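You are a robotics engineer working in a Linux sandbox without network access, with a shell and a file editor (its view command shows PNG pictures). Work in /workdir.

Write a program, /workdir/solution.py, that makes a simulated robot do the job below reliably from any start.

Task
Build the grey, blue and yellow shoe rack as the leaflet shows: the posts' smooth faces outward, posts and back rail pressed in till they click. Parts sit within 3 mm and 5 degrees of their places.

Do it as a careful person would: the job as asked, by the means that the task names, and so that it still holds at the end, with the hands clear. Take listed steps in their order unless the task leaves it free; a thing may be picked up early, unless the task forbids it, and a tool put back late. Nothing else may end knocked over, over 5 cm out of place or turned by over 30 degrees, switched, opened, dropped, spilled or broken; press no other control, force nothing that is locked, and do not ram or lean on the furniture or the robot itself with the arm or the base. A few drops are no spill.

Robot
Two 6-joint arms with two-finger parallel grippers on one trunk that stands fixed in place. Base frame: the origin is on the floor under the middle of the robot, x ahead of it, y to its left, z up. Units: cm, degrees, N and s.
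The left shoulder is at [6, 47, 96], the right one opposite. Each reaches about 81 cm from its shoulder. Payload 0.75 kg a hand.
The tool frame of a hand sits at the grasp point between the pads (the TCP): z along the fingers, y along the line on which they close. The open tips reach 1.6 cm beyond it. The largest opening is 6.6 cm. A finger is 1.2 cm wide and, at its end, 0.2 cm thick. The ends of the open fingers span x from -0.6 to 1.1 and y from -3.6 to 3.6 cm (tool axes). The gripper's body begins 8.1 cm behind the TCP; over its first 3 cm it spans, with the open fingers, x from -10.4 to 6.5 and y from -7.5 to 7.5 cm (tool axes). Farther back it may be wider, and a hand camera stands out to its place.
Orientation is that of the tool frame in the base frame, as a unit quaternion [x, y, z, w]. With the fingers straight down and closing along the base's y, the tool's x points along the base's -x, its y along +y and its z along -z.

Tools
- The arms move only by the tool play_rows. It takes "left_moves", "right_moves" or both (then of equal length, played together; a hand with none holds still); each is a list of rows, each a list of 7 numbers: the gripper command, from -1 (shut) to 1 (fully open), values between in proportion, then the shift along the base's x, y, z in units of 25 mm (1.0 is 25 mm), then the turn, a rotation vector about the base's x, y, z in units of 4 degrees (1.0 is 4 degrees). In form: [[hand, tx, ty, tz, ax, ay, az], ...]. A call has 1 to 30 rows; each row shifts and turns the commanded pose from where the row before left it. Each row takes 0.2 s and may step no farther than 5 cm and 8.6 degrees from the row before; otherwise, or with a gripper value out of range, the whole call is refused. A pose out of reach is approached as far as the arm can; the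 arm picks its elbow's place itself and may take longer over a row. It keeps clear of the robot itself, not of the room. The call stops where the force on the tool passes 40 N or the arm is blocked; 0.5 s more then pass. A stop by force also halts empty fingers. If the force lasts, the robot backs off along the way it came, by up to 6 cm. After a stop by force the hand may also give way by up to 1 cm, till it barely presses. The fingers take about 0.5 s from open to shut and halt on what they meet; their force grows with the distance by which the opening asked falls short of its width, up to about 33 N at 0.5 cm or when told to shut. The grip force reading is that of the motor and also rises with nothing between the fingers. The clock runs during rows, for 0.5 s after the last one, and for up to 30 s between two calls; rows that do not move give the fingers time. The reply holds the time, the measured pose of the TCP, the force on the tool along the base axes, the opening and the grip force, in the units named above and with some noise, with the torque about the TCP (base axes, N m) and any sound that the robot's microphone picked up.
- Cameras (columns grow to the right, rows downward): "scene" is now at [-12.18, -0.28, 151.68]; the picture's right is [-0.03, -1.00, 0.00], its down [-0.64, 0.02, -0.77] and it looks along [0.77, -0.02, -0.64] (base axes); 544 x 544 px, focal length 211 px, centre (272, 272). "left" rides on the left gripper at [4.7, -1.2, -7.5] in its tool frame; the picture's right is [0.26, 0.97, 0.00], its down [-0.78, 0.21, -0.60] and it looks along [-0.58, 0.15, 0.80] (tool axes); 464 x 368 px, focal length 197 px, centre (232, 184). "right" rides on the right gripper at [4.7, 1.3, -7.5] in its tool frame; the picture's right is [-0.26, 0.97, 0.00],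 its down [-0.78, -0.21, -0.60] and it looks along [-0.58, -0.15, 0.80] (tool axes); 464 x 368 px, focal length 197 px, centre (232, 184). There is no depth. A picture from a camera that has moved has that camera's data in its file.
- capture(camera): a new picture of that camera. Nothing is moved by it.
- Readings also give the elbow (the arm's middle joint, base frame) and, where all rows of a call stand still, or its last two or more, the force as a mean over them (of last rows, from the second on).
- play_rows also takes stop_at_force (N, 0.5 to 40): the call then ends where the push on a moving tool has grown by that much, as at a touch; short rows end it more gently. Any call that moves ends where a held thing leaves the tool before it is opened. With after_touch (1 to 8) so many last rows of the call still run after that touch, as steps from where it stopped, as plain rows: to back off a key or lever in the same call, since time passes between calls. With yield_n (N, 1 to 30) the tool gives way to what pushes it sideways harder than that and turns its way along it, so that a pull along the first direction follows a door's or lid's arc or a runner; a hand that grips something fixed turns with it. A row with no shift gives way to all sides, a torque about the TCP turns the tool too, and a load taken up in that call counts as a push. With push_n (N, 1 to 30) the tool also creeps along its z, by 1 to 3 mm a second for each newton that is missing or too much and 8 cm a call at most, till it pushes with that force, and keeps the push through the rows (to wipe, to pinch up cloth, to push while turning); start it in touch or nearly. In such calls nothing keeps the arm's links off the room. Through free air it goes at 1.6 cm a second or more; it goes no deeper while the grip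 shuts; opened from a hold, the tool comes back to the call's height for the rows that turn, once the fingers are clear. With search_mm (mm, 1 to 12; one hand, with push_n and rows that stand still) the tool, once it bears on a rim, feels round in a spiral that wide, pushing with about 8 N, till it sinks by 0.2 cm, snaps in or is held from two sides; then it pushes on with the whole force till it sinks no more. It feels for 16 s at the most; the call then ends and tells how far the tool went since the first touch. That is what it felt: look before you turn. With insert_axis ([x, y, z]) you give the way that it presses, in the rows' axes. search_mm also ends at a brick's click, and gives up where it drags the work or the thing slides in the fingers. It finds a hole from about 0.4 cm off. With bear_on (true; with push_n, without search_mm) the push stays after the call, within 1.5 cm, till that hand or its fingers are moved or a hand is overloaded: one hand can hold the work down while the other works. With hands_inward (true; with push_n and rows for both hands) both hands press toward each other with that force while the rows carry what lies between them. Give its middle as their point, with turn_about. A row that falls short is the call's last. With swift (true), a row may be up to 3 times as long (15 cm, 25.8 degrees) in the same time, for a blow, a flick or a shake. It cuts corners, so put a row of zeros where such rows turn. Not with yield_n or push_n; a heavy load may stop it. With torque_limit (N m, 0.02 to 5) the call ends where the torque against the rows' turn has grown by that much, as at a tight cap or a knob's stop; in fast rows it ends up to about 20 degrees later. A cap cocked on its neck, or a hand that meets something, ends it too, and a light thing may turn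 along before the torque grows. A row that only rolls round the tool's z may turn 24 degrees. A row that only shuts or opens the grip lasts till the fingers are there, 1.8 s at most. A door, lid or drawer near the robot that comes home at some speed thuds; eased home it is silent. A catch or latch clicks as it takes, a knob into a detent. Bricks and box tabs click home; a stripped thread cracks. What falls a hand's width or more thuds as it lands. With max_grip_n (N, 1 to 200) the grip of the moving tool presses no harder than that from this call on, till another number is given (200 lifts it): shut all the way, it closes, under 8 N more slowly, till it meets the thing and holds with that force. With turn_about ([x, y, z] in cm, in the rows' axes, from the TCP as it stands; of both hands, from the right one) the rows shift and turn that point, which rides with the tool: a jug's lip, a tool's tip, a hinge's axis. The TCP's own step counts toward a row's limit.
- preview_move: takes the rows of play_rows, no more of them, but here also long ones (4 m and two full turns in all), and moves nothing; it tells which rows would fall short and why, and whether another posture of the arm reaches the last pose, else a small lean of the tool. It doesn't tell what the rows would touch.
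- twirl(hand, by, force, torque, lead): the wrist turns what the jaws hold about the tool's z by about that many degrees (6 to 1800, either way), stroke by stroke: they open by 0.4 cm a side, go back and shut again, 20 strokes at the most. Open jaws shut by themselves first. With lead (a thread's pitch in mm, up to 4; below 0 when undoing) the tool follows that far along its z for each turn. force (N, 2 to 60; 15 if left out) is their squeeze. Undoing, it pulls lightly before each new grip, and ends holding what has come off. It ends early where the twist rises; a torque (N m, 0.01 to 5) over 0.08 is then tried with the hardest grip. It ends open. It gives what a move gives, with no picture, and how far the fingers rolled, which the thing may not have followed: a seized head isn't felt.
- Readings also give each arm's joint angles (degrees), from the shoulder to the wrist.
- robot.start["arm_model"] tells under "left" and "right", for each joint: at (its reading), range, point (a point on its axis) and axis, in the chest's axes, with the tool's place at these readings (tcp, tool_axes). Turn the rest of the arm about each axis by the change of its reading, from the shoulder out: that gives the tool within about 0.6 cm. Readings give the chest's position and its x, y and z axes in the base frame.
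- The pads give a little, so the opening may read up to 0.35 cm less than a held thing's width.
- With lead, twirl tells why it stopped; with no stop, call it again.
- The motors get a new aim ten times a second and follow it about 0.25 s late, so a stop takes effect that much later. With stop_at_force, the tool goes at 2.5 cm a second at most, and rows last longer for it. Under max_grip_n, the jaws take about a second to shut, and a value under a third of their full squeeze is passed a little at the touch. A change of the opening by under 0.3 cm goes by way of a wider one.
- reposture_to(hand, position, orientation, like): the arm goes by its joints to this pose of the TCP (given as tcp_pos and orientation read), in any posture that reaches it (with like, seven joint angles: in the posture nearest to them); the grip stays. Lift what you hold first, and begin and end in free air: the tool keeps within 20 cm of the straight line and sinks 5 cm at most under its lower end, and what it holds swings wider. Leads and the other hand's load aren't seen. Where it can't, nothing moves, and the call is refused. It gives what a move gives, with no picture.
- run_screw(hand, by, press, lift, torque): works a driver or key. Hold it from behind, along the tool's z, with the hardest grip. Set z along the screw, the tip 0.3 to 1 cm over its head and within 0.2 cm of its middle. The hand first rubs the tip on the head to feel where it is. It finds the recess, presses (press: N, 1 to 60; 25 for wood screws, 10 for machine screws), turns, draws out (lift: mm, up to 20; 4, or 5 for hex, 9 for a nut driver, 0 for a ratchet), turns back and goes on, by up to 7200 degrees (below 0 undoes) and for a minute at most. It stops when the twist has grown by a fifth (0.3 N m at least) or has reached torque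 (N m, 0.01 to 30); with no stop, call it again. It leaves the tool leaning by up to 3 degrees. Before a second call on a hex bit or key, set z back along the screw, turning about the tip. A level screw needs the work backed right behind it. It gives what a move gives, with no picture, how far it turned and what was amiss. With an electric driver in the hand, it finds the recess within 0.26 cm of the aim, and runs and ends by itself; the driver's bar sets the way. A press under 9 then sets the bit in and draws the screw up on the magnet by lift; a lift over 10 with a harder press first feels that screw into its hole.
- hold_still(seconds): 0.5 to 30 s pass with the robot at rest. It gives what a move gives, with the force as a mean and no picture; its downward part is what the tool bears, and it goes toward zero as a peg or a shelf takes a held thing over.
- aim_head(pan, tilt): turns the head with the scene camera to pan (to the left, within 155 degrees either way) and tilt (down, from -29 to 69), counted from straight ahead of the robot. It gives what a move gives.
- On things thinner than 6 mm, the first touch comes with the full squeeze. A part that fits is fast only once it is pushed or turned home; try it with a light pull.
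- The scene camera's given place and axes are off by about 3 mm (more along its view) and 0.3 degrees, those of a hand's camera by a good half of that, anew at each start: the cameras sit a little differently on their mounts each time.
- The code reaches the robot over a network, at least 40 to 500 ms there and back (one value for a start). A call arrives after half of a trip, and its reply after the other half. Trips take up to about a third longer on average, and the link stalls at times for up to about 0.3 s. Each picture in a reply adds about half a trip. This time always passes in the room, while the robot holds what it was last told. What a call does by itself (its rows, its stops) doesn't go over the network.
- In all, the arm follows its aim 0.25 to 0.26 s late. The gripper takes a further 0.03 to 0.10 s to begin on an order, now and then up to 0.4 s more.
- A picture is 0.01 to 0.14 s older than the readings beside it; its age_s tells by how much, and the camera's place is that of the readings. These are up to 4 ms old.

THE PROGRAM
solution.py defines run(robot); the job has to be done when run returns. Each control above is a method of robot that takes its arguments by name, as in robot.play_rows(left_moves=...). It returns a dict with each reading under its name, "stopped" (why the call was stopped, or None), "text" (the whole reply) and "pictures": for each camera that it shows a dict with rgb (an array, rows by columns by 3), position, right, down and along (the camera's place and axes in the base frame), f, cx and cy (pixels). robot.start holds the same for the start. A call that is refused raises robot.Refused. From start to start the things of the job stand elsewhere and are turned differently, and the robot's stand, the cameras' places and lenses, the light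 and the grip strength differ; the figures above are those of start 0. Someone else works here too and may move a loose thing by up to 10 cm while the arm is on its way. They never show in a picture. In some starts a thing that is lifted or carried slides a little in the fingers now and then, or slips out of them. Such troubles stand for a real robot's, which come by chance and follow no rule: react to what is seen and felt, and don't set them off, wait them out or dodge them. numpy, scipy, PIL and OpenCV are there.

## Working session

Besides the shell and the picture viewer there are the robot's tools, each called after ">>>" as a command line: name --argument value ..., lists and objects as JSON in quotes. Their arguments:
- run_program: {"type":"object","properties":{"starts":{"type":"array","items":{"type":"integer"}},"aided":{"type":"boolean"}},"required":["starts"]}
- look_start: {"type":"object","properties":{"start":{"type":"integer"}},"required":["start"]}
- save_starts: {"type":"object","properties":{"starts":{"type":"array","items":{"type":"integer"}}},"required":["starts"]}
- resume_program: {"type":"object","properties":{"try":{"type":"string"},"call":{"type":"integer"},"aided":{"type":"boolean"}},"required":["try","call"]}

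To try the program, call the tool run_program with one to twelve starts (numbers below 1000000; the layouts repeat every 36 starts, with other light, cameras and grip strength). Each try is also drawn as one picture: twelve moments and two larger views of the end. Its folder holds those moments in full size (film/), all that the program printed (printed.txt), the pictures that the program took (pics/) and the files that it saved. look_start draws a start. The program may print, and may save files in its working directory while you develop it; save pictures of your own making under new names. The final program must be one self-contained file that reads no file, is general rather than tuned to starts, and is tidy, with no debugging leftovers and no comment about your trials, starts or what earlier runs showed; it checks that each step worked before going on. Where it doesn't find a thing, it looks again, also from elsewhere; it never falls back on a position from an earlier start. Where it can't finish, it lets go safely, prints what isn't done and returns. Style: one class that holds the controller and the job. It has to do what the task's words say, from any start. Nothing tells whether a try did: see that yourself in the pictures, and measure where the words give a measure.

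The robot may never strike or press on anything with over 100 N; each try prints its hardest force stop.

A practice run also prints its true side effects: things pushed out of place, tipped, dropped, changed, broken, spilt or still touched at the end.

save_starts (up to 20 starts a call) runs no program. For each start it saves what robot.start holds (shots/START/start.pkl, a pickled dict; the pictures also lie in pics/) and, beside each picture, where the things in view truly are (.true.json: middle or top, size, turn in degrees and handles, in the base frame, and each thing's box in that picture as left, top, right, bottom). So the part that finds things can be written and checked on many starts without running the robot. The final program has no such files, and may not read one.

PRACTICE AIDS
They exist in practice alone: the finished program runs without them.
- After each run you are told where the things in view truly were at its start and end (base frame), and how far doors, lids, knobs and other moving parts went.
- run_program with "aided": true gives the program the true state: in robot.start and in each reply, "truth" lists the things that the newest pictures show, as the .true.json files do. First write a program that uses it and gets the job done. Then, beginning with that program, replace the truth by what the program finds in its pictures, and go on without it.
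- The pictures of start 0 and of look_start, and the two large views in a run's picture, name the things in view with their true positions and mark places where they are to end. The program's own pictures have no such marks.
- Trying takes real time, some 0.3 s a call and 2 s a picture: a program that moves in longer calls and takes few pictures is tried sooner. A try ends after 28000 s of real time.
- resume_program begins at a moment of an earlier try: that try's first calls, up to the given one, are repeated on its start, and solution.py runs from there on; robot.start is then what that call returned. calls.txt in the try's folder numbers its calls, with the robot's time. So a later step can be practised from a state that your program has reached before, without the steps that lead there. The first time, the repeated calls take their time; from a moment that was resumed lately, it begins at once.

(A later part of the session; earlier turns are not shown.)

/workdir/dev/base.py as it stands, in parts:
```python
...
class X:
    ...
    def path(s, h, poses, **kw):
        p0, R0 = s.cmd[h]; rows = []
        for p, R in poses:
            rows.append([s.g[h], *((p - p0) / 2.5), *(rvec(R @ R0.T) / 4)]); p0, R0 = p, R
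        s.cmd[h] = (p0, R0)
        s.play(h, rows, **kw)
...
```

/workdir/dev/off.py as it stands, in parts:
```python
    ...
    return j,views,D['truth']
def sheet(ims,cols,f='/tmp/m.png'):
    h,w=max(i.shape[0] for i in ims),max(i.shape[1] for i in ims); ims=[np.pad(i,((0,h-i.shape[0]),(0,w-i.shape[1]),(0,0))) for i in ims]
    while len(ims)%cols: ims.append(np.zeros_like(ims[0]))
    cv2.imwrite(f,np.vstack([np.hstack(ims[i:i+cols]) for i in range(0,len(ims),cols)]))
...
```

>>> run_program --starts '[1008,1009,1010,1012,1013,1014,1019,1020,1022,1026,1027,1029]'

```text
start 1008: the program ran to its end; ended at 1591 s after 679 calls; force stops 0; side effects: none; picture: runs/039_start1008/film.png
truly, at the start (base frame, cm): grey rack shelf middle [47.4, 1.4, 75.7], turned -99.0 degrees; grey corner post middle [44.3, -15.8, 76.8], turned -80.0 degrees; grey corner post middle [41.3, -31.1, 83.1], turned -90.0 degrees; grey side post middle [42.4, 19.7, 83.1], turned -90.0 degrees; grey side post middle [42.4, 28.7, 83.1], turned -90.0 degrees; blue rack shelf middle [48.8, 38.8, 88.0], turned 0.0 degrees; blue corner post middle [63.0, -13.9, 75.5], turned 119.0 degrees; blue corner post middle [52.3, -31.1, 83.1], turned -90.0 degrees; blue side post middle [53.4, 19.7, 83.1], turned -90.0 degrees; blue side post middle [53.4, 28.7, 83.1], turned -90.0 degrees; yellow rack shelf middle [48.9, -42.2, 88.0], turned 0.0 degrees; yellow back rail middle [49.0, -53.1, 77.0], turned -6.0 degrees; rack parts board middle [52.9, -1.6, 76.9], turned -90.0 degrees; green football shirt middle [44.6, 54.7, 77.0], its own corners (two of the hem, then the upper outer ends) [[41.1, 55.8, 74.1], [42.1, 61.6, 74.2], [40.2, 57.9, 76.3], [48.1, 54.7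, 74.1]], the middle of its top edge [48.0, 61.0, 74.2], 21% lying open
truly, at the end (base frame, cm): grey rack shelf middle [51.5, 0.5, 75.7], turned 90.0 degrees; grey corner post middle [40.7, 10.8, 83.1], turned 92.0 degrees; grey corner post middle [40.7, -9.9, 83.1], turned 179.0 degrees; grey side post middle [56.9, -11.7, 83.1], turned -90.0 degrees; grey side post middle [56.9, 12.6, 83.1], turned 90.0 degrees; blue rack shelf middle [51.5, 0.4, 90.5], turned 90.0 degrees; blue corner post middle [40.8, -9.9, 97.9], turned 178.0 degrees; blue corner post middle [40.7, 10.7, 97.9], turned 93.0 degrees; blue side post middle [56.9, -11.7, 97.9], turned -90.0 degrees; blue side post middle [56.9, 12.5, 97.9], turned 91.0 degrees; yellow rack shelf middle [51.5, 0.5, 105.3], turned 90.0 degrees; yellow back rail middle [40.4, 0.4, 107.7], turned 90.0 degrees
The rack is built.

start 1009: the program ran to its end; ended at 1344 s after 578 calls; force stops 0; side effects: none; picture: runs/039_start1009/film.png
truly, at the start (base frame, cm): grey rack shelf middle [47.5, 8.0, 75.7], turned 91.0 degrees; grey corner post middle [39.0, -17.5, 83.1], turned -89.0 degrees; grey corner post middle [39.0, -33.0, 76.8], turned 95.0 degrees; grey side post middle [40.0, 24.4, 83.1], turned -90.0 degrees; grey side post middle [40.0, 33.4, 83.1], turned -90.0 degrees; blue rack shelf middle [46.5, 43.5, 88.0], turned 0.0 degrees; blue corner post middle [40.1, -12.2, 76.8], turned 101.0 degrees; blue corner post middle [49.9, -26.4, 83.1], turned -90.0 degrees; blue side post middle [51.0, 24.4, 83.1], turned -90.0 degrees; blue side post middle [51.0, 33.4, 83.1], turned -90.0 degrees; yellow rack shelf middle [46.5, -37.5, 88.0], turned 0.0 degrees; yellow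 back rail middle [74.0, -18.6, 77.0], turned 84.0 degrees; rack parts board middle [50.5, 3.0, 76.9], turned -90.0 degrees; green football shirt middle [44.6, 59.7, 77.0], its own corners (two of the hem, then the upper outer ends) [[41.1, 60.8, 74.1], [42.1, 66.6, 74.2], [40.2, 62.9, 76.3], [48.1, 59.7, 74.1]], the middle of its top edge [47.9, 66.1, 74.2], 21% lying open
truly, at the end (base frame, cm): grey rack shelf middle [49.3, 2.1, 75.7], turned 89.0 degrees; grey corner post middle [38.4, -8.1, 83.1], turned 178.0 degrees; grey corner post middle [38.6, 12.5, 83.1], turned 91.0 degrees; grey side post middle [54.8, 14.1, 83.1], turned 89.0 degrees; grey side post middle [54.6, -10.1, 83.1], turned -92.0 degrees; blue rack shelf middle [49.3, 2.0, 90.5], turned 89.0 degrees; blue corner post middle [38.4, -8.1, 97.9], turned 180.0 degrees; blue corner post middle [38.6, 12.4, 97.9], turned 89.0 degrees; blue side post middle [54.8, 14.1, 97.9], turned 90.0 degrees; blue side post middle [54.6, -10.1, 97.9], turned -90.0 degrees; yellow rack shelf middle [49.3, 2.1, 105.3], turned 89.0 degrees; yellow back rail middle [38.2, 2.2, 107.7], turned 89.0 degrees
The rack is built.

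start 1010: the program ran to its end; ended at 2143 s after 668 calls; force stops 1, the hardest at 40 N; side effects: none; picture: runs/039_start1010/film.png
truly, at the start (base frame, cm): grey rack shelf middle [50.6, -4.6, 75.7], turned -91.0 degrees; grey corner post middle [38.1, -24.7, 83.1], turned -91.0 degrees; grey side post middle [40.1, 17.0, 83.1], turned -91.0 degrees; grey side post middle [40.3, 26.0, 83.1], turned -91.0 degrees; blue rack shelf middle [47.0, 36.0, 88.0], turned -1.0 degrees; blue corner post middle [49.1, -25.0, 83.1], turned -91.0 degrees; blue corner post middle [38.2, -40.6, 76.8], turned 97.0 degrees; blue side post middle [51.1, 16.8, 83.1], turned -91.0 degrees; blue side post middle [51.3, 25.8, 83.1], turned -91.0 degrees; yellow rack shelf middle [45.2, -44.9, 88.0], turned -1.0 degrees; yellow back rail middle [59.7, -31.3, 77.9], turned -91.0 degrees; rack parts board middle [50.1, -4.5, 76.9], turned -91.0 degrees; green football shirt middle [44.6, 49.7, 77.0], its own corners (two of the hem, then the upper outer ends) [[41.1, 50.8, 74.1], [42.1, 56.6, 74.2], [40.2, 52.9, 76.3], [48.1, 49.7, 74.1]], the middle of its top edge [48.0, 56.0, 74.2], 21% lying open
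truly, at the end (base frame, cm): grey rack shelf middle [61.6, -6.9, 75.7], turned 96.0 degrees; grey corner post middle [51.9, -18.2, 83.1], turned -174.0 degrees; grey corner post middle [49.9, 2.3, 83.1], turned 98.0 degrees; grey side post middle [65.8, 5.7, 83.1], turned 96.0 degrees; grey side post middle [68.2, -18.5, 83.1], turned -86.0 degrees; blue rack shelf middle [61.6, -6.9, 90.5], turned 96.0 degrees; blue corner post middle [52.7, -34.5, 83.1], turned -86.0 degrees; blue corner post middle [43.0, -50.9, 76.8], turned 102.0 degrees; blue side post middle [50.9, 8.1, 83.1], turned -86.0 degrees; blue side post middle [50.4, 15.4, 83.1], turned -86.0 degrees; yellow rack shelf middle [52.5, -54.6, 88.0], turned 4.0 degrees; yellow back rail middle [63.8, -39.8, 77.9], turned -86.0 degrees
Not finished, since the blue corner post 1 is not to be found. Not in place: blue corner post 1, blue corner post 2, blue side post 1, blue side post 2, yellow shelf, yellow rail.

start 1012: the program ran to its end; ended at 1802 s after 716 calls; force stops 0; side effects: none; picture: runs/039_start1012/film.png
truly, at the start (base frame, cm): grey rack shelf middle [52.6, 6.0, 75.7], turned -86.0 degrees; grey corner post middle [41.1, -11.3, 76.8], turned -84.0 degrees; grey corner post middle [38.9, -25.6, 83.1], turned -91.0 degrees; grey side post middle [41.1, 25.2, 83.1], turned -91.0 degrees; grey side post middle [41.3, 34.2, 83.1], turned -91.0 degrees; blue rack shelf middle [48.0, 44.1, 88.0], turned -1.0 degrees; blue corner post middle [50.1, -16.9, 83.1], turned -91.0 degrees; blue corner post middle [40.3, -19.4, 78.5], turned 36.0 degrees; blue side post middle [52.1, 24.9, 83.1], turned -91.0 degrees; blue side post middle [52.3, 33.9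, 83.1], turned -91.0 degrees; yellow rack shelf middle [46.2, -36.8, 88.0], turned -1.0 degrees; yellow back rail middle [60.7, -23.2, 77.9], turned -91.0 degrees; rack parts board middle [51.1, 3.6, 76.9], turned -91.0 degrees; green football shirt middle [44.6, 59.7, 77.0], its own corners (two of the hem, then the upper outer ends) [[41.1, 60.8, 74.1], [42.1, 66.6, 74.2], [40.2, 62.9, 76.3], [48.1, 59.7, 74.1]], the middle of its top edge [48.0, 66.0, 74.2], 21% lying open
truly, at the end (base frame, cm): grey rack shelf middle [48.9, 1.7, 75.7], turned 94.0 degrees; grey corner post middle [37.4, 11.1, 83.1], turned 95.0 degrees; grey corner post middle [38.8, -9.4, 83.1], turned -175.0 degrees; grey side post middle [53.4, 14.1, 83.1], turned 94.0 degrees; grey side post middle [55.1, -10.0, 83.1], turned -87.0 degrees; blue rack shelf middle [48.8, 1.7, 90.5], turned 94.0 degrees; blue corner post middle [37.4, 11.3, 97.9], turned 96.0 degrees; blue corner post middle [38.8, -9.3, 97.9], turned -176.0 degrees; blue side post middle [53.4, 14.2, 97.9], turned 93.0 degrees; blue side post middle [55.1, -10.0, 97.9], turned -86.0 degrees; yellow rack shelf middle [48.9, 1.7, 105.3], turned 94.0 degrees; yellow back rail middle [37.8, 1.0, 107.7], turned 94.0 degrees
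The rack is built.

start 1013: the program ran to its end; ended at 1323 s after 576 calls; force stops 0; side effects: none; picture: runs/039_start1013/film.png
truly, at the start (base frame, cm): grey rack shelf middle [45.5, 4.9, 75.7], turned -85.0 degrees; grey corner post middle [33.9, -17.4, 83.1], turned -90.0 degrees; grey corner post middle [33.9, -26.4, 83.1], turned -90.0 degrees; grey side post middle [35.0, 24.4, 83.1], turned -90.0 degrees; grey side post middle [35.0, 33.4, 83.1], turned -90.0 degrees; blue rack shelf middle [41.5, 43.5, 88.0], turned 0.0 degrees; blue corner post middle [44.9, -17.4, 83.1], turned -90.0 degrees; blue corner post middle [43.9, -33.3, 82.9], turned -128.0 degrees; blue side post middle [46.0, 24.4, 83.1], turned -90.0 degrees; blue side post middle [46.0, 33.4, 83.1], turned -90.0 degrees; yellow rack shelf middle [41.5, -37.5, 88.0], turned 0.0 degrees; yellow back rail middle [61.7, -30.1, 76.7], turned 89.0 degrees; rack parts board middle [45.5, 3.0, 76.9], turned -90.0 degrees; green football shirt middle [39.6, 59.7, 77.0], its own corners (two of the hem, then the upper outer ends) [[36.1, 60.8, 74.1], [37.1, 66.6, 74.2], [35.2, 62.9, 76.3], [43.1, 59.7, 74.1]], the middle of its top edge [42.9, 66.1, 74.2], 21% lying open; shoe rack leaflet middle [78.3, 29.0, 87.3], turned -90.0 degrees
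truly, at the end (base frame, cm): grey rack shelf middle [44.7, 2.4, 75.7], turned 89.0 degrees; grey corner post middle [33.8, -7.8, 83.1], turned 179.0 degrees; grey corner post middle [34.0, 12.8, 83.1], turned 90.0 degrees; grey side post middle [50.2, 14.5, 83.1], turned 89.0 degrees; grey side post middle [49.9, -9.8, 83.1], turned -92.0 degrees; blue rack shelf middle [44.6, 2.4, 90.5], turned 89.0 degrees; blue corner post middle [33.7, -7.8, 97.9], turned 179.0 degrees; blue corner post middle [34.0, 12.8, 97.9], turned 89.0 degrees; blue side post middle [49.9, -9.8, 97.9], turned -91.0 degrees; blue side post middle [50.2, 14.4, 97.9], turned 89.0 degrees; yellow rack shelf middle [44.7, 2.4, 105.3], turned 89.0 degrees; yellow back rail middle [33.5, 2.6, 107.7], turned 89.0 degrees; green football shirt middle [39.6, 59.7, 77.0], its own corners (two of the hem, then the upper outer ends) [[36.1, 60.8, 74.1], [37.1, 66.6, 74.2], [35.2, 62.9, 76.3], [43.1, 59.7, 74.1]], the middle of its top edge [42.9, 66.1, 74.2], 21% lying open; green football shirt middle [59.3, 64.4, 77.0], its own corners (two of the hem, then the upper outer ends) [[62.8, 63.2, 74.1], [61.9, 57.4, 74.2], [63.7, 61.1, 76.3], [55.9, 64.3, 74.1]], the middle of its top edge [56.0, 58.0, 74.2], 21% lying open
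The rack is built.

start 1014: the program ran to its end; ended at 1236 s after 544 calls; force stops 1, the hardest at 40 N; side effects: none; picture: runs/039_start1014/film.png
truly, at the start (base frame, cm): grey rack shelf middle [45.9, 12.2, 75.7], turned -166.0 degrees; grey corner post middle [37.0, -11.2, 83.1], turned -86.0 degrees; grey corner post middle [37.7, -20.2, 83.1], turned -86.0 degrees; grey side post middle [35.2, 30.6, 83.1], turned -86.0 degrees; grey side post middle [34.6, 39.5, 83.1], turned -86.0 degrees; blue rack shelf middle [40.4, 50.1, 88.0], turned 4.0 degrees; blue corner post middle [48.0, -10.5, 83.1], turned -86.0 degrees; blue corner post middle [51.1, -16.6, 78.5], turned -42.0 degrees; blue side post middle [46.2, 31.3, 83.1], turned -86.0 degrees; blue side post middle [45.6, 40.3, 83.1], turned -86.0 degrees; yellow rack shelf middle [46.0, -30.7, 88.0], turned 4.0 degrees; yellow back rail middle [59.1, -15.8, 77.9], turned -86.0 degrees; rack parts board middle [47.2, 10.0, 76.9], turned -86.0 degrees; green football shirt middle [39.6, 64.7, 77.0], its own corners (two of the hem, then the upper outer ends) [[36.1, 65.8, 74.1], [37.1, 71.6, 74.2], [35.2, 67.9, 76.3], [43.1, 64.7, 74.1]], the middle of its top edge [43.0, 71.0, 74.2], 21% lying open
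truly, at the end (base frame, cm): grey rack shelf middle [44.8, 8.6, 75.7], turned 101.0 degrees; grey corner post middle [36.2, -3.6, 83.1], turned -170.0 degrees; grey corner post middle [32.2, 16.6, 83.1], turned 100.0 degrees; blue rack shelf middle [44.7, 8.7, 90.5], turned 101.0 degrees; blue corner post middle [36.2, -3.6, 97.9], turned -171.0 degrees; blue corner post middle [32.1, 16.7, 97.9], turned 101.0 degrees; blue side post middle [47.6, 21.6, 97.9], turned 101.0 degrees; blue side post middle [52.4, -2.2, 97.9], turned -79.0 degrees; yellow rack shelf middle [63.2, -13.6, 78.3], turned -71.0 degrees; yellow back rail middle [44.5, -64.5, 75.8], turned 134.0 degrees
Not finished, since the yellow shelf lies where no hand can move it. Not in place: yellow shelf, yellow rail.

start 1019: the simulator could not run this start; take another

start 1020: the program ran to its end; ended at 1451 s after 597 calls; force stops 0; side effects: none; picture: runs/039_start1020/film.png
truly, at the start (base frame, cm): grey rack shelf middle [47.8, 3.9, 75.7], turned -173.0 degrees; grey corner post middle [37.7, -16.2, 76.9], turned 94.0 degrees; grey corner post middle [36.1, -29.9, 83.1], turned -88.0 degrees; grey side post middle [35.4, 20.9, 83.1], turned -88.0 degrees; grey side post middle [35.1, 29.9, 83.1], turned -88.0 degrees; blue rack shelf middle [41.2, 40.2, 88.0], turned 2.0 degrees; blue corner post middle [47.6, -21.3, 83.3], turned -88.0 degrees; blue corner post middle [45.0, -29.8, 78.5], turned -28.0 degrees; blue side post middle [46.4, 21.3, 83.1], turned -88.0 degrees; blue side post middle [46.1, 30.3, 83.1], turned -88.0 degrees; yellow rack shelf middle [44.0, -40.7, 88.0], turned 2.0 degrees; yellow back rail middle [57.7, -26.2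, 77.9], turned -88.0 degrees; green football shirt middle [39.6, 54.7, 77.0], its own corners (two of the hem, then the upper outer ends) [[36.1, 55.8, 74.1], [37.1, 61.6, 74.2], [35.2, 57.9, 76.3], [43.1, 54.7, 74.1]], the middle of its top edge [43.0, 61.0, 74.2], 21% lying open; rack parts board middle [46.6, -0.1, 76.9], turned -88.0 degrees; green football shirt middle [59.4, 59.3, 77.0], its own corners (two of the hem, then the upper outer ends) [[62.9, 58.2, 74.1], [61.9, 52.4, 74.2], [63.8, 56.1, 76.3], [55.9, 59.3, 74.1]], the middle of its top edge [56.0, 53.0, 74.2], 21% lying open; shoe rack leaflet middle [82.4, 22.6, 87.3], turned -88.0 degrees
truly, at the end (base frame, cm): grey rack shelf middle [43.8, 0.0, 75.7], turned 102.0 degrees; grey corner post middle [31.0, 7.7, 83.1], turned 102.0 degrees; grey corner post middle [35.4, -12.4, 83.1], turned -166.0 degrees; grey side post middle [51.7, -10.7, 83.1], turned -79.0 degrees; grey side post middle [46.5, 13.0, 83.1], turned 103.0 degrees; blue rack shelf middle [43.8, 0.0, 90.5], turned 102.0 degrees; blue corner post middle [35.4, -12.3, 97.9], turned -169.0 degrees; blue corner post middle [31.1, 7.8, 97.9], turned 103.0 degrees; blue side post middle [51.6, -10.7, 97.9], turned -78.0 degrees; blue side post middle [46.5, 13.0, 97.9], turned 102.0 degrees; yellow rack shelf middle [43.8, 0.0, 105.3], turned 102.0 degrees; yellow back rail middle [32.9, -2.3, 107.7], turned 102.0 degrees
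The rack is built.

start 1022: the program ran to its end; ended at 1173 s after 514 calls; force stops 0; side effects: none; picture: runs/039_start1022/film.png
truly, at the start (base frame, cm): grey rack shelf middle [42.9, 2.2, 75.7], turned 12.0 degrees; grey corner post middle [36.5, -20.7, 83.1], turned -88.0 degrees; grey corner post middle [36.8, -29.7, 83.1], turned -88.0 degrees; grey side post middle [36.3, 21.1, 83.1], turned -88.0 degrees; grey side post middle [36.0, 30.1, 83.1], turned -88.0 degrees; blue rack shelf middle [42.2, 40.4, 88.0], turned 2.0 degrees; blue corner post middle [47.5, -20.4, 83.1], turned -88.0 degrees; blue corner post middle [47.8, -29.4, 83.1], turned -88.0 degrees; blue side post middle [47.3, 21.4, 83.1], turned -88.0 degrees; blue side post middle [47.0, 30.4, 83.1], turned -88.0 degrees; yellow rack shelf middle [44.7, -40.6, 88.0], turned 2.0 degrees; yellow back rail middle [46.9, -53.3, 77.0], turned -2.0 degrees; rack parts board middle [47.5, 0.0, 76.9], turned -88.0 degrees; green football shirt middle [39.6, 54.7, 77.0], its own corners (two of the hem, then the upper outer ends) [[36.1, 55.8, 74.1], [37.1, 61.6, 74.2], [35.2, 57.9, 76.3], [43.1, 54.7, 74.1]], the middle of its top edge [43.0, 61.0, 74.2], 21% lying open; green football shirt middle [59.4, 59.3, 77.0], its own corners (two of the hem, then the upper outer ends) [[62.9, 58.2, 74.1], [61.9, 52.4, 74.2], [63.8, 56.1, 76.3], [55.9, 59.3, 74.1]], the middle of its top edge [56.0, 53.0, 74.2], 21% lying open; shoe rack leaflet middle [81.8, 21.4, 87.3], turned -98.0 degrees
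truly, at the end (base frame, cm): grey rack shelf middle [46.8, 0.4, 75.7], turned 93.0 degrees; grey corner post middle [36.6, -10.4, 83.1], turned -177.0 degrees; grey corner post middle [35.5, 10.1, 83.1], turned 92.0 degrees; grey side post middle [51.6, 12.8, 83.1], turned 93.0 degrees; grey side post middle [52.9, -11.4, 83.1], turned -88.0 degrees; blue rack shelf middle [46.8, 0.4, 90.5], turned 93.0 degrees; blue corner post middle [36.6, -10.4, 97.9], turned -176.0 degrees; blue corner post middle [35.5, 10.1, 97.9], turned 91.0 degrees; blue side post middle [52.8, -11.4, 97.9], turned -87.0 degrees; blue side post middle [51.6, 12.8, 97.9], turned 93.0 degrees; yellow rack shelf middle [46.9, 0.4, 105.3], turned 93.0 degrees; yellow back rail middle [35.7, -0.2, 107.7], turned 93.0 degrees; green football shirt middle [39.6, 54.7, 77.0], its own corners (two of the hem, then the upper outer ends) [[36.1, 55.8, 74.1], [37.1, 61.6, 74.2], [35.2, 57.9, 76.3], [43.1, 54.7, 74.1]], the middle of its top edge [43.0, 61.0, 74.2], 21% lying open; rack parts board middle [47.4, 0.0, 76.9], turned -88.0 degrees
The rack is built.

start 1026: the program ran to its end; ended at 1370 s after 538 calls; force stops 0; side effects: none; picture: runs/039_start1026/film.png
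truly, at the start (base frame, cm): grey rack shelf middle [45.8, -9.9, 75.7], turned -91.0 degrees; grey corner post middle [33.4, -30.2, 83.1], turned -91.0 degrees; grey corner post middle [33.3, -39.2, 83.1], turned -91.0 degrees; grey side post middle [35.1, 11.6, 83.1], turned -91.0 degrees; grey side post middle [35.3, 20.6, 83.1], turned -91.0 degrees; blue rack shelf middle [41.9, 30.6, 88.0], turned -1.0 degrees; blue corner post middle [44.4, -30.4, 83.1], turned -91.0 degrees; blue corner post middle [44.3, -39.4, 83.1], turned -91.0 degrees; blue side post middle [46.1, 11.4, 83.1], turned -91.0 degrees; blue side post middle [46.3, 20.4, 83.1], turned -91.0 degrees; yellow rack shelf middle [40.7, -50.4, 88.0], turned -1.0 degrees; yellow back rail middle [55.1, -36.6, 77.9], turned -91.0 degrees; rack parts board middle [45.3, -9.9, 76.9], turned -91.0 degrees; green football shirt middle [39.6, 44.7, 77.0], its own corners (two of the hem, then the upper outer ends) [[36.1, 45.8, 74.1], [37.1, 51.6, 74.2], [35.2, 47.9, 76.3], [43.1, 44.7, 74.1]], the middle of its top edge [43.0, 51.0, 74.2], 21% lying open
truly, at the end (base frame, cm): grey rack shelf middle [38.8, -12.9, 75.7], turned 104.0 degrees; grey corner post middle [30.8, -25.4, 83.1], turned -164.0 degrees; grey corner post middle [25.9, -5.5, 83.1], turned 105.0 degrees; grey side post middle [41.2, 0.2, 83.1], turned 104.0 degrees; grey side post middle [47.0, -23.4, 83.1], turned -77.0 degrees; blue rack shelf middle [38.8, -12.9, 90.5], turned 104.0 degrees; blue corner post middle [30.8, -25.5, 97.9], turned -166.0 degrees; blue corner post middle [25.9, -5.5, 97.9], turned 103.0 degrees; blue side post middle [41.2, 0.1, 97.9], turned 105.0 degrees; blue side post middle [47.0, -23.4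, 97.9], turned -76.0 degrees; yellow rack shelf middle [38.8, -12.9, 105.3], turned 104.0 degrees; yellow back rail middle [28.0, -15.6, 107.7], turned 104.0 degrees
The rack is built.

start 1027: the simulator could not run this start; take another

start 1029: the program ran to its end; ended at 1368 s after 524 calls; force stops 0; side effects: none; picture: runs/039_start1029/film.png
truly, at the start (base frame, cm): grey rack shelf middle [52.3, -2.0, 75.7], turned -5.0 degrees; grey corner post middle [33.9, -22.4, 83.1], turned -90.0 degrees; grey corner post middle [36.3, -37.5, 82.8], turned -130.0 degrees; grey side post middle [35.0, 19.4, 83.1], turned -90.0 degrees; grey side post middle [35.0, 28.4, 83.1], turned -90.0 degrees; blue rack shelf middle [41.5, 38.5, 88.0], turned 0.0 degrees; blue corner post middle [45.9, -16.1, 75.9], turned 115.0 degrees; blue corner post middle [44.9, -31.4, 83.1], turned -90.0 degrees; blue side post middle [46.0, 19.4, 83.1], turned -90.0 degrees; blue side post middle [46.0, 28.4, 83.1], turned -90.0 degrees; yellow rack shelf middle [41.5, -42.5, 88.0], turned 0.0 degrees; yellow back rail middle [76.1, -18.7, 77.0], turned 109.0 degrees; rack parts board middle [45.5, -2.0, 76.9], turned -90.0 degrees
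truly, at the end (base frame, cm): grey rack shelf middle [44.7, -1.9, 75.7], turned 89.0 degrees; grey corner post middle [33.7, -12.0, 83.1], turned 179.0 degrees; grey corner post middle [34.1, 8.6, 83.1], turned 88.0 degrees; grey side post middle [50.3, 10.1, 83.1], turned 89.0 degrees; grey side post middle [49.9, -14.1, 83.1], turned -92.0 degrees; blue rack shelf middle [44.7, -1.9, 90.5], turned 89.0 degrees; blue corner post middle [34.0, 8.5, 97.9], turned 89.0 degrees; blue corner post middle [33.7, -12.1, 97.9], turned 179.0 degrees; blue side post middle [49.9, -14.1, 97.9], turned -92.0 degrees; blue side post middle [50.3, 10.1, 97.9], turned 89.0 degrees; yellow rack shelf middle [44.7, -2.0, 105.3], turned 89.0 degrees; yellow back rail middle [33.6, -1.8, 107.7], turned 89.0 degrees; green football shirt middle [39.6, 54.7, 77.0], its own corners (two of the hem, then the upper outer ends) [[36.1, 55.8, 74.1], [37.1, 61.6, 74.2], [35.2, 57.9, 76.3], [43.1, 54.7, 74.1]], the middle of its top edge [43.0, 61.0, 74.2], 21% lying open; green football shirt middle [59.4, 59.3, 77.0], its own corners (two of the hem, then the upper outer ends) [[62.9, 58.2, 74.1], [61.9, 52.4, 74.2], [63.8, 56.1, 76.3], [55.9, 59.3, 74.1]], the middle of its top edge [56.0, 53.0, 74.2], 21% lying open
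The rack is built.
```

View /workdir/runs/039_start1010/film.png

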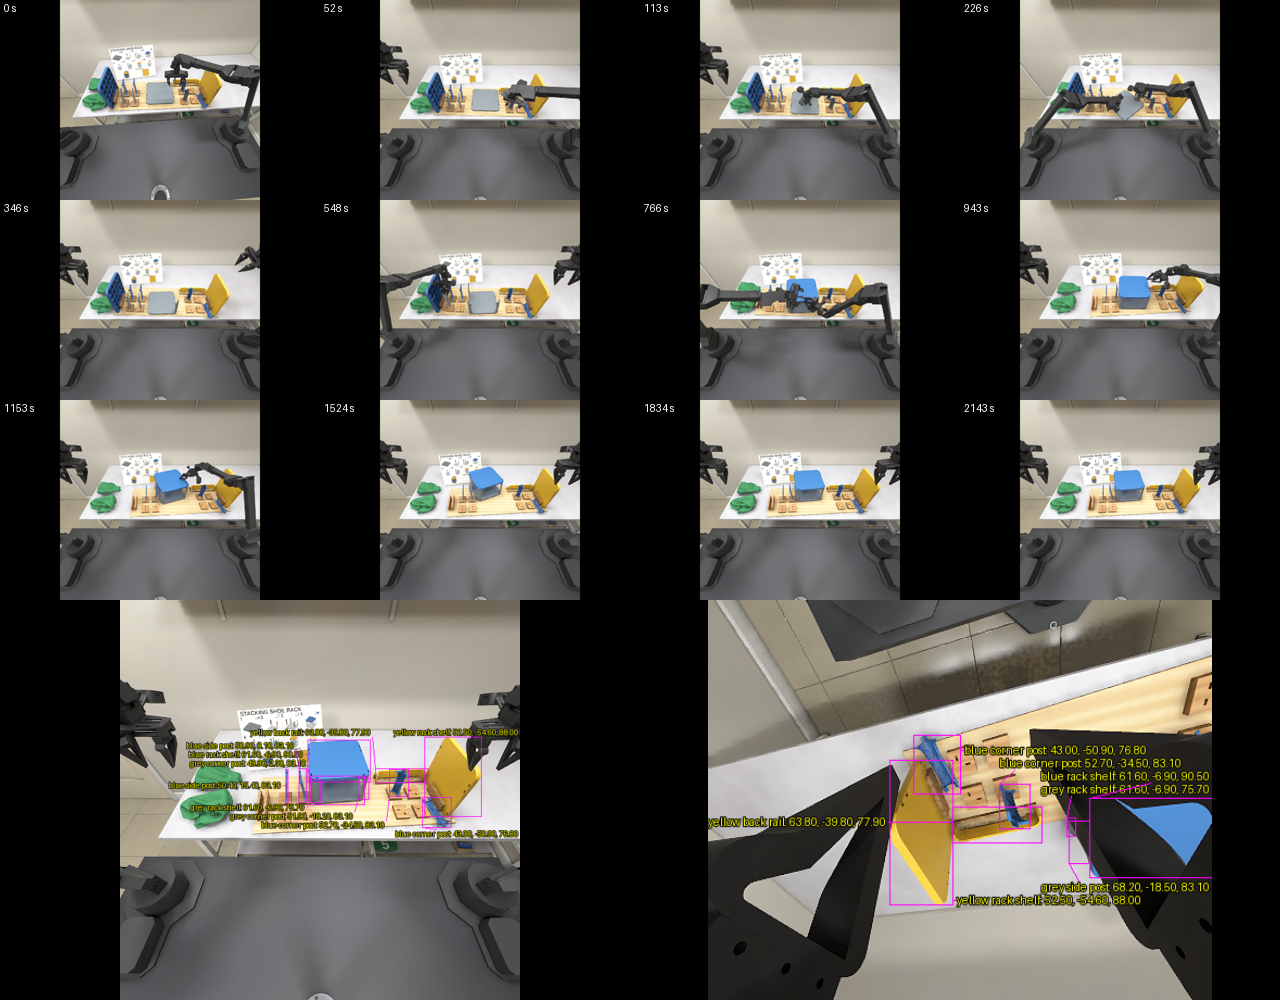

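```bash
cd /workdir; ls runs/039_start1010 runs/039_start1010/pics | head -30; ls runs/039_start1010/pics | wc -l; sed -n 1,12p runs/039_start1010/calls.txt | cut -c1-250; grep -n -i "stop" runs/039_start1010/calls.txt | grep -v stop_at | cut -c1-300 | head
```

```text
runs/039_start1010:
calls.txt
film
film.png
pics
printed.txt
solution.py

runs/039_start1010/pics:
000_left.json
000_left.png
000_right.json
000_right.png
000_scene.json
000_scene.png
007_scene.json
007_scene.png
010_left.json
010_left.png
013_left.json
013_left.png
016_left.json
016_left.png
020_right.json
020_right.png
023_right.json
023_right.png
026_right.json
026_right.png
028_right.json
486
1 1.6 s play_rows
2 3.8 s play_rows
3 7.5 s play_rows
4 10.7 s play_rows
5 12.2 s aim_head
6 12.6 s capture
7 17.9 s play_rows
8 18.2 s capture
9 23.4 s play_rows
10 23.8 s capture
11 29.6 s play_rows
12 29.9 s capture
```

```bash
cd /workdir && awk '$2>760 && $2<1200' runs/039_start1010/calls.txt | awk '{printf "%s:%d%s ", $1,$2,substr($4,1,1)}'; echo; cat runs/039_start1010/printed.txt; ls runs/039_start1010/pics | grep png | awk -F_ '$1>440' | tr '\n' ' '; cat runs/039_start1010/pics/010_left.json; ls runs/039_start1010/film
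```

```text
279:765p 280:766c 281:768p 282:769p 283:770c 284:775p 285:777p 286:784p 287:786p 288:790p 289:790c 290:797p 291:803p 292:805p 293:808p 294:809p 295:811p 296:813p 297:814p 298:816p 299:818p 300:825p 301:826p 302:828p 303:833p 304:834c 305:834c 306:835c 307:837p 308:842p 309:843c 310:844p 311:849p 312:849c 313:855p 314:855c 315:862p 316:862c 317:873p 318:873c 319:878p 320:878c 321:888p 322:889c 323:894p 324:895c 325:909p 326:910p 327:910c 328:915p 329:916c 330:926p 331:927c 332:930p 333:930c 334:943p 335:943c 336:950p 337:951c 338:963p 339:964c 340:969p 341:970c 342:981p 343:981c 344:988p 345:988c 346:995p 347:995c 348:998p 349:998c 350:1005p 351:1005c 352:1008p 353:1012p 354:1019p 355:1019c 356:1026p 357:1032p 358:1032c 359:1038p 360:1039c 361:1045p 362:1045c 363:1050p 364:1050c 365:1061p 366:1061c 367:1066p 368:1067c 369:1076p 370:1076c 371:1080p 372:1081c 373:1092p 374:1093c 375:1098p 376:1098c 377:1107p 378:1107c 379:1111p 380:1111c 381:1124p 382:1124c 383:1129p 384:1130c 385:1141p 386:1142c 387:1145p 388:1146c 389:1152p 390:1153c 391:1155p 392:1155c 393:1164p 394:1164c 395:1169p 396:1170c 397:1179p 398:1180c 399:1183p 400:1183c 401:1196p 402:1196c 
Not finished, since the blue corner post 1 is not to be found. Not in place: blue corner post 1, blue corner post 2, blue side post 1, blue side post 2, yellow shelf, yellow rail.
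442_right.png 444_right.png 446_right.png 448_right.png 450_right.png 452_right.png 454_scene.png 456_right.png 458_right.png 460_right.png 462_right.png 464_right.png 466_right.png 468_right.png 470_right.png 473_right.png 475_right.png 477_right.png 479_right.png 481_right.png 483_right.png 485_right.png 487_right.png 489_right.png 492_right.png 494_right.png 496_right.png 498_right.png 500_scene.png 502_right.png 504_right.png 506_right.png 508_right.png 510_right.png 512_right.png 514_right.png 516_right.png 518_right.png 520_right.png 523_right.png 525_right.png 527_right.png 529_right.png 531_right.png 533_right.png 535_right.png 537_right.png 539_right.png 541_right.png 543_right.png 545_scene.png 547_right.png 549_right.png 551_right.png 553_right.png 555_right.png 557_right.png 559_right.png 561_right.png 563_right.png 565_right.png 567_right.png 569_right.png 572_right.png 574_right.png 576_right.png 579_left.png 581_left.png 583_left.png 585_left.png 587_left.png 589_left.png 591_scene.png 593_right.png 595_right.png 597_right.png 599_right.png 601_right.png 603_right.png 605_right.png 607_right.png 609_right.png 611_right.png 613_right.png 615_right.png 617_right.png 620_right.png 622_right.png 624_right.png 626_right.png 628_right.png 630_right.png 632_right.png 634_right.png 636_scene.png 638_right.png 640_right.png 642_right.png 644_right.png 646_right.png 648_right.png 650_right.png 652_right.png 654_right.png 656_right.png 658_right.png 660_right.png 662_right.png 664_right.png 666_right.png 669_right.png 671_right.png 673_right.png 675_right.png 677_right.png 679_right.png 681_scene.png 683_right.png 685_right.png 687_right.png 689_right.png 691_right.png 693_right.png 695_right.png 697_right.png 699_right.png 702_right.png 704_right.png 706_right.png 708_right.png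 710_right.png 713_right.png 715_right.png 717_right.png 720_left.png 722_left.png 724_left.png 726_left.png {"position": [24.47, -7.92, 103.47], "right": [-0.8435, 0.1299, -0.5212], "down": [-0.186, 0.8397, 0.5104], "along": [0.5038, 0.5274, -0.684], "f": 197.1, "cx": 232.0, "cy": 184.0, "age_s": 0.028}00_0s.png
01_52s.png
02_113s.png
03_226s.png
04_346s.png
05_548s.png
06_766s.png
07_943s.png
08_1153s.png
09_1524s.png
10_1834s.png
11_2143s.png
```

```bash
cd /workdir && cat > dev/pv.py <<'EOF'
# pv.py RUN from to [cols] [step] : montage of a run's own pictures (by picture number)
import sys, glob, os, cv2, numpy as np
run, a, b = sys.argv[1], int(sys.argv[2]), int(sys.argv[3]); cols = int(sys.argv[4]) if len(sys.argv) > 4 else 5; step = int(sys.argv[5]) if len(sys.argv) > 5 else 1
fs = [f for f in sorted(glob.glob('/workdir/runs/%s/pics/*.png' % run)) if a <= int(os.path.basename(f).split('_')[0]) <= b][::step]
W = 1500 // cols; H = W * 368 // 464; ims = []
for f in fs:
    im = cv2.imread(f)
    if 'scene' in f: im = im[90:400, 77:467]
    im = cv2.resize(im, (W, H), interpolation=cv2.INTER_AREA); cv2.putText(im, os.path.basename(f)[:-4], (3, 14), 0, .5, (0, 0, 255), 1); ims.append(im)
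ims += [np.zeros_like(ims[0])] * (-len(ims) % cols)
cv2.imwrite('/tmp/m.png', np.vstack([np.hstack(ims[i:i + cols]) for i in range(0, len(ims), cols)])); print(len(fs))
EOF
ls runs/039_start1010/pics | grep png | awk -F_ '$1>300 && $1<420' | tr '\n' ' '; python3 dev/pv.py 039_start1010 318 372 5
```

```text
302_right.png 318_left.png 321_left.png 326_left.png 329_left.png 335_right.png 351_right.png 352_right.png 353_right.png 356_scene.png 359_right.png 361_right.png 363_right.png 365_right.png 367_right.png 370_right.png 372_right.png 375_right.png 377_right.png 379_right.png 381_right.png 384_right.png 386_right.png 388_right.png 390_right.png 392_right.png 394_right.png 397_right.png 399_right.png 401_right.png 405_left.png 408_scene.png 410_right.png 412_right.png 414_right.png 416_right.png 418_right.png 16
```

View /tmp/m.png

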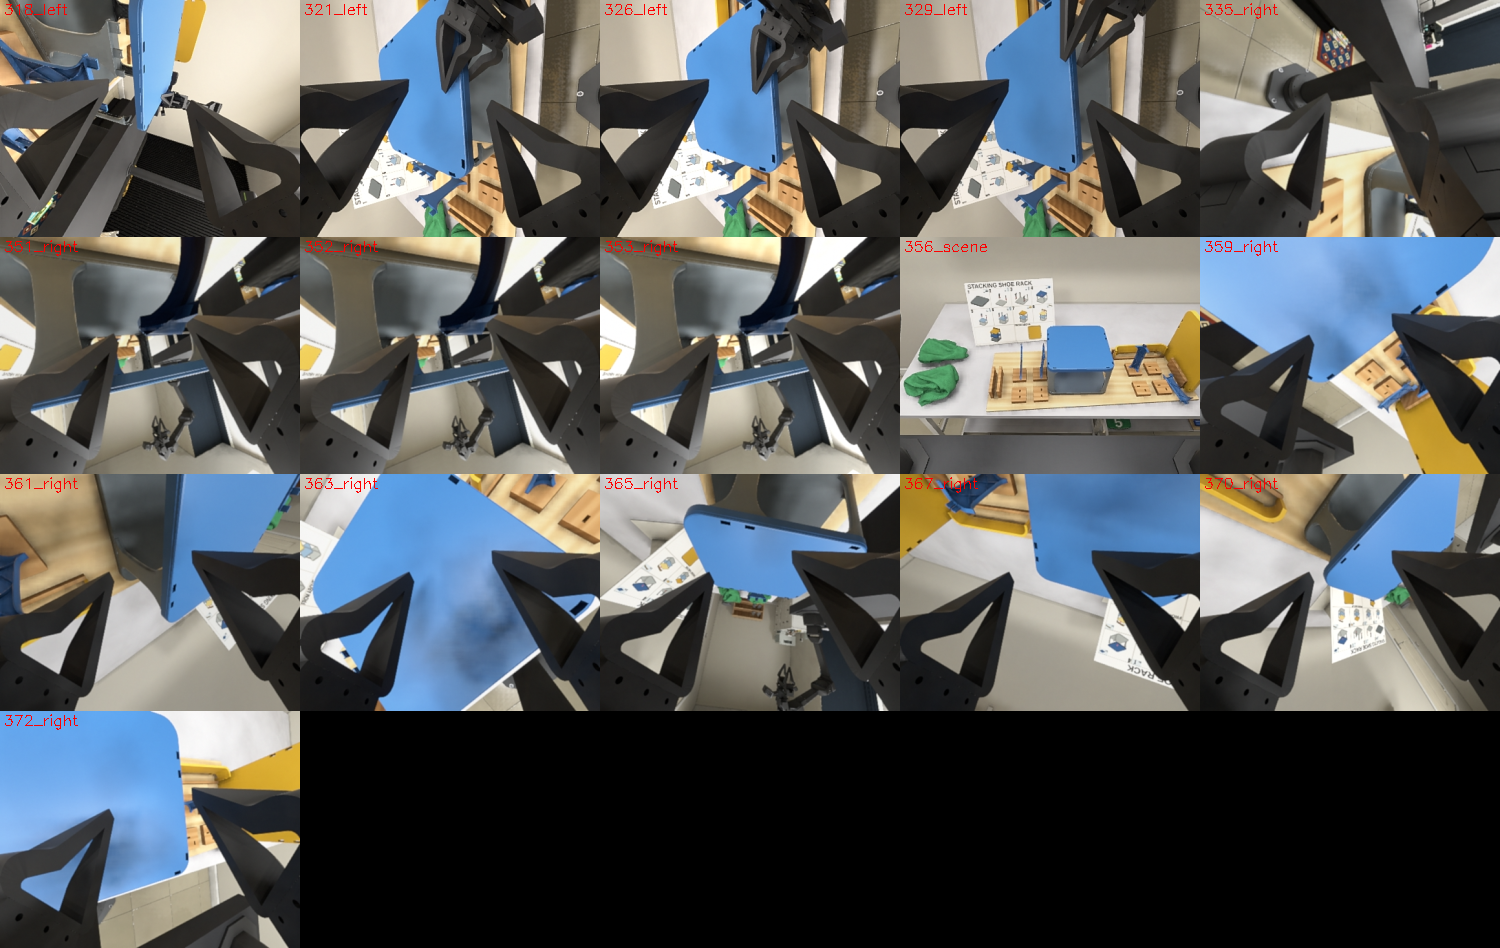

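```bash
cd /workdir && for n in 329_left 335_right 351_right 353_right; do cat runs/039_start1010/pics/$n.json; echo; done; python3 - <<'EOF'
import cv2, numpy as np
a=[cv2.imread('/workdir/runs/039_start1010/pics/%s.png'%n) for n in ('335_right','351_right')]
b=[cv2.imread('/workdir/runs/039_start1010/film/%s.png'%n) for n in ('06_766s','07_943s')]
print(b[0].shape)
b=[cv2.resize(x[100:380,90:450],(464,368)) for x in b]
cv2.imwrite('/tmp/m.png',np.vstack([np.hstack(a),np.hstack(b)]))
EOF
```

```text
{"position": [25.22, -1.07, 105.94], "right": [-0.7051, 0.1057, -0.7013], "down": [-0.0232, 0.9849, 0.1718], "along": [0.7088, 0.1374, -0.6919], "f": 197.1, "cx": 232.0, "cy": 184.0, "age_s": 0.032}
{"position": [33.31, -52.9, 87.49], "right": [-0.1368, 0.5243, 0.8405], "down": [0.9694, 0.2453, 0.0047], "along": [-0.2036, 0.8155, -0.5418], "f": 197.1, "cx": 232.0, "cy": 184.0, "age_s": 0.03}
{"position": [55.93, -36.38, 89.95], "right": [-0.8996, -0.4171, 0.1296], "down": [0.0505, 0.1954, 0.9795], "along": [-0.4339, 0.8876, -0.1546], "f": 197.1, "cx": 232.0, "cy": 184.0, "age_s": 0.028}
{"position": [55.95, -36.38, 89.95], "right": [-0.8997, -0.417, 0.1289], "down": [0.0499, 0.195, 0.9796], "along": [-0.4337, 0.8878, -0.1545], "f": 197.1, "cx": 232.0, "cy": 184.0, "age_s": 0.047}
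(400, 640, 3)
```

View /tmp/m.png

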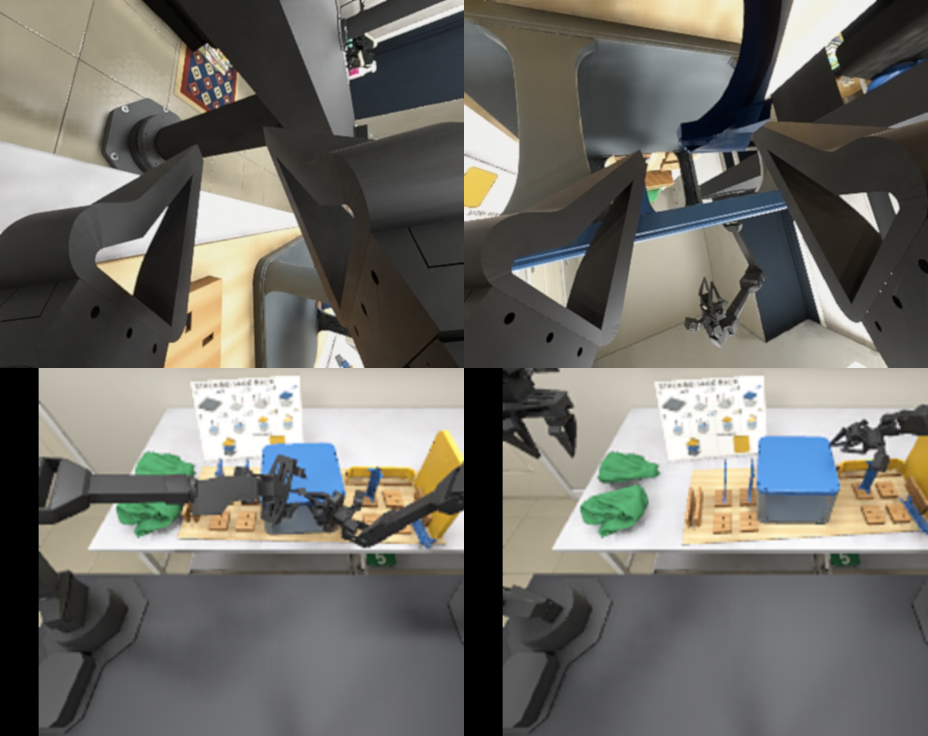

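View /workdir/runs/039_start1014/film.png

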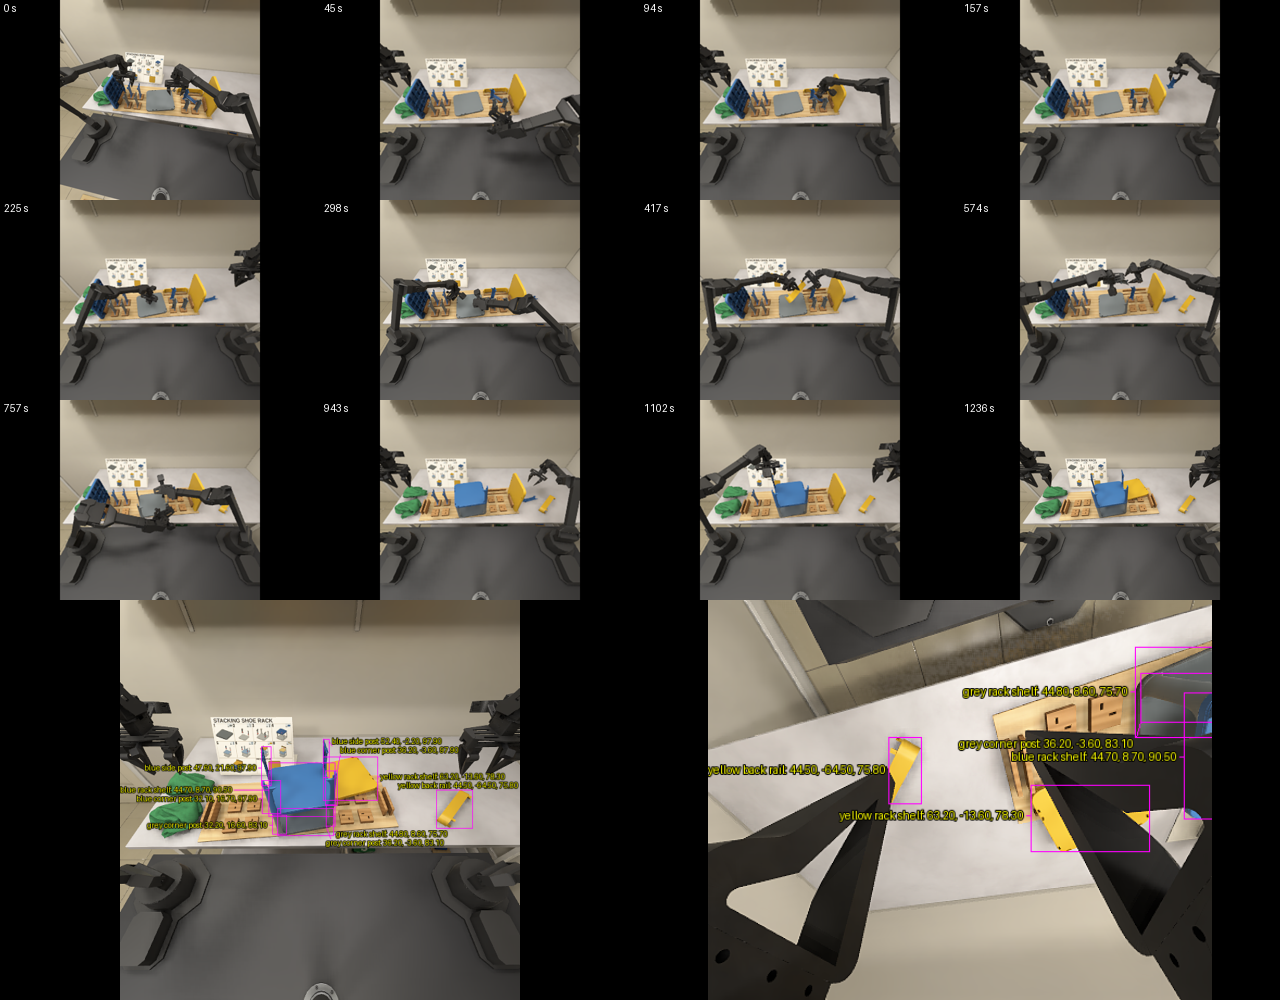

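```bash
cd /workdir && awk '$2>540 && $2<770' runs/039_start1010/calls.txt | awk '{printf "%s:%d%s ", $1,$2,substr($4,1,1)}'; echo; python3 dev/pv.py 039_start1010 228 320 6
```

```text
199:543p 200:544p 201:546p 202:548p 203:548c 204:554p 205:556p 206:560p 207:560c 208:562p 209:564p 210:567p 211:568p 212:570p 213:571p 214:573p 215:575p 216:579p 217:584p 218:585p 219:591p 220:591c 221:593p 222:600p 223:600c 224:602p 225:603p 226:606p 227:608p 228:613p 229:615p 230:617p 231:617c 232:622p 233:624p 234:629p 235:629c 236:631p 237:633p 238:635p 239:637p 240:638p 241:641p 242:641c 243:649p 244:654p 245:655p 246:659p 247:659c 248:661p 249:662p 250:664p 251:666p 252:670p 253:677p 254:684p 255:689p 256:696p 257:697p 258:698c 259:700p 260:701p 261:704p 262:706p 263:707p 264:709p 265:710p 266:712p 267:718p 268:725p 269:732p 270:738p 271:739p 272:745p 273:746c 274:748p 275:755p 276:755c 277:757p 278:759p 279:765p 280:766c 281:768p 282:769p 
12
```

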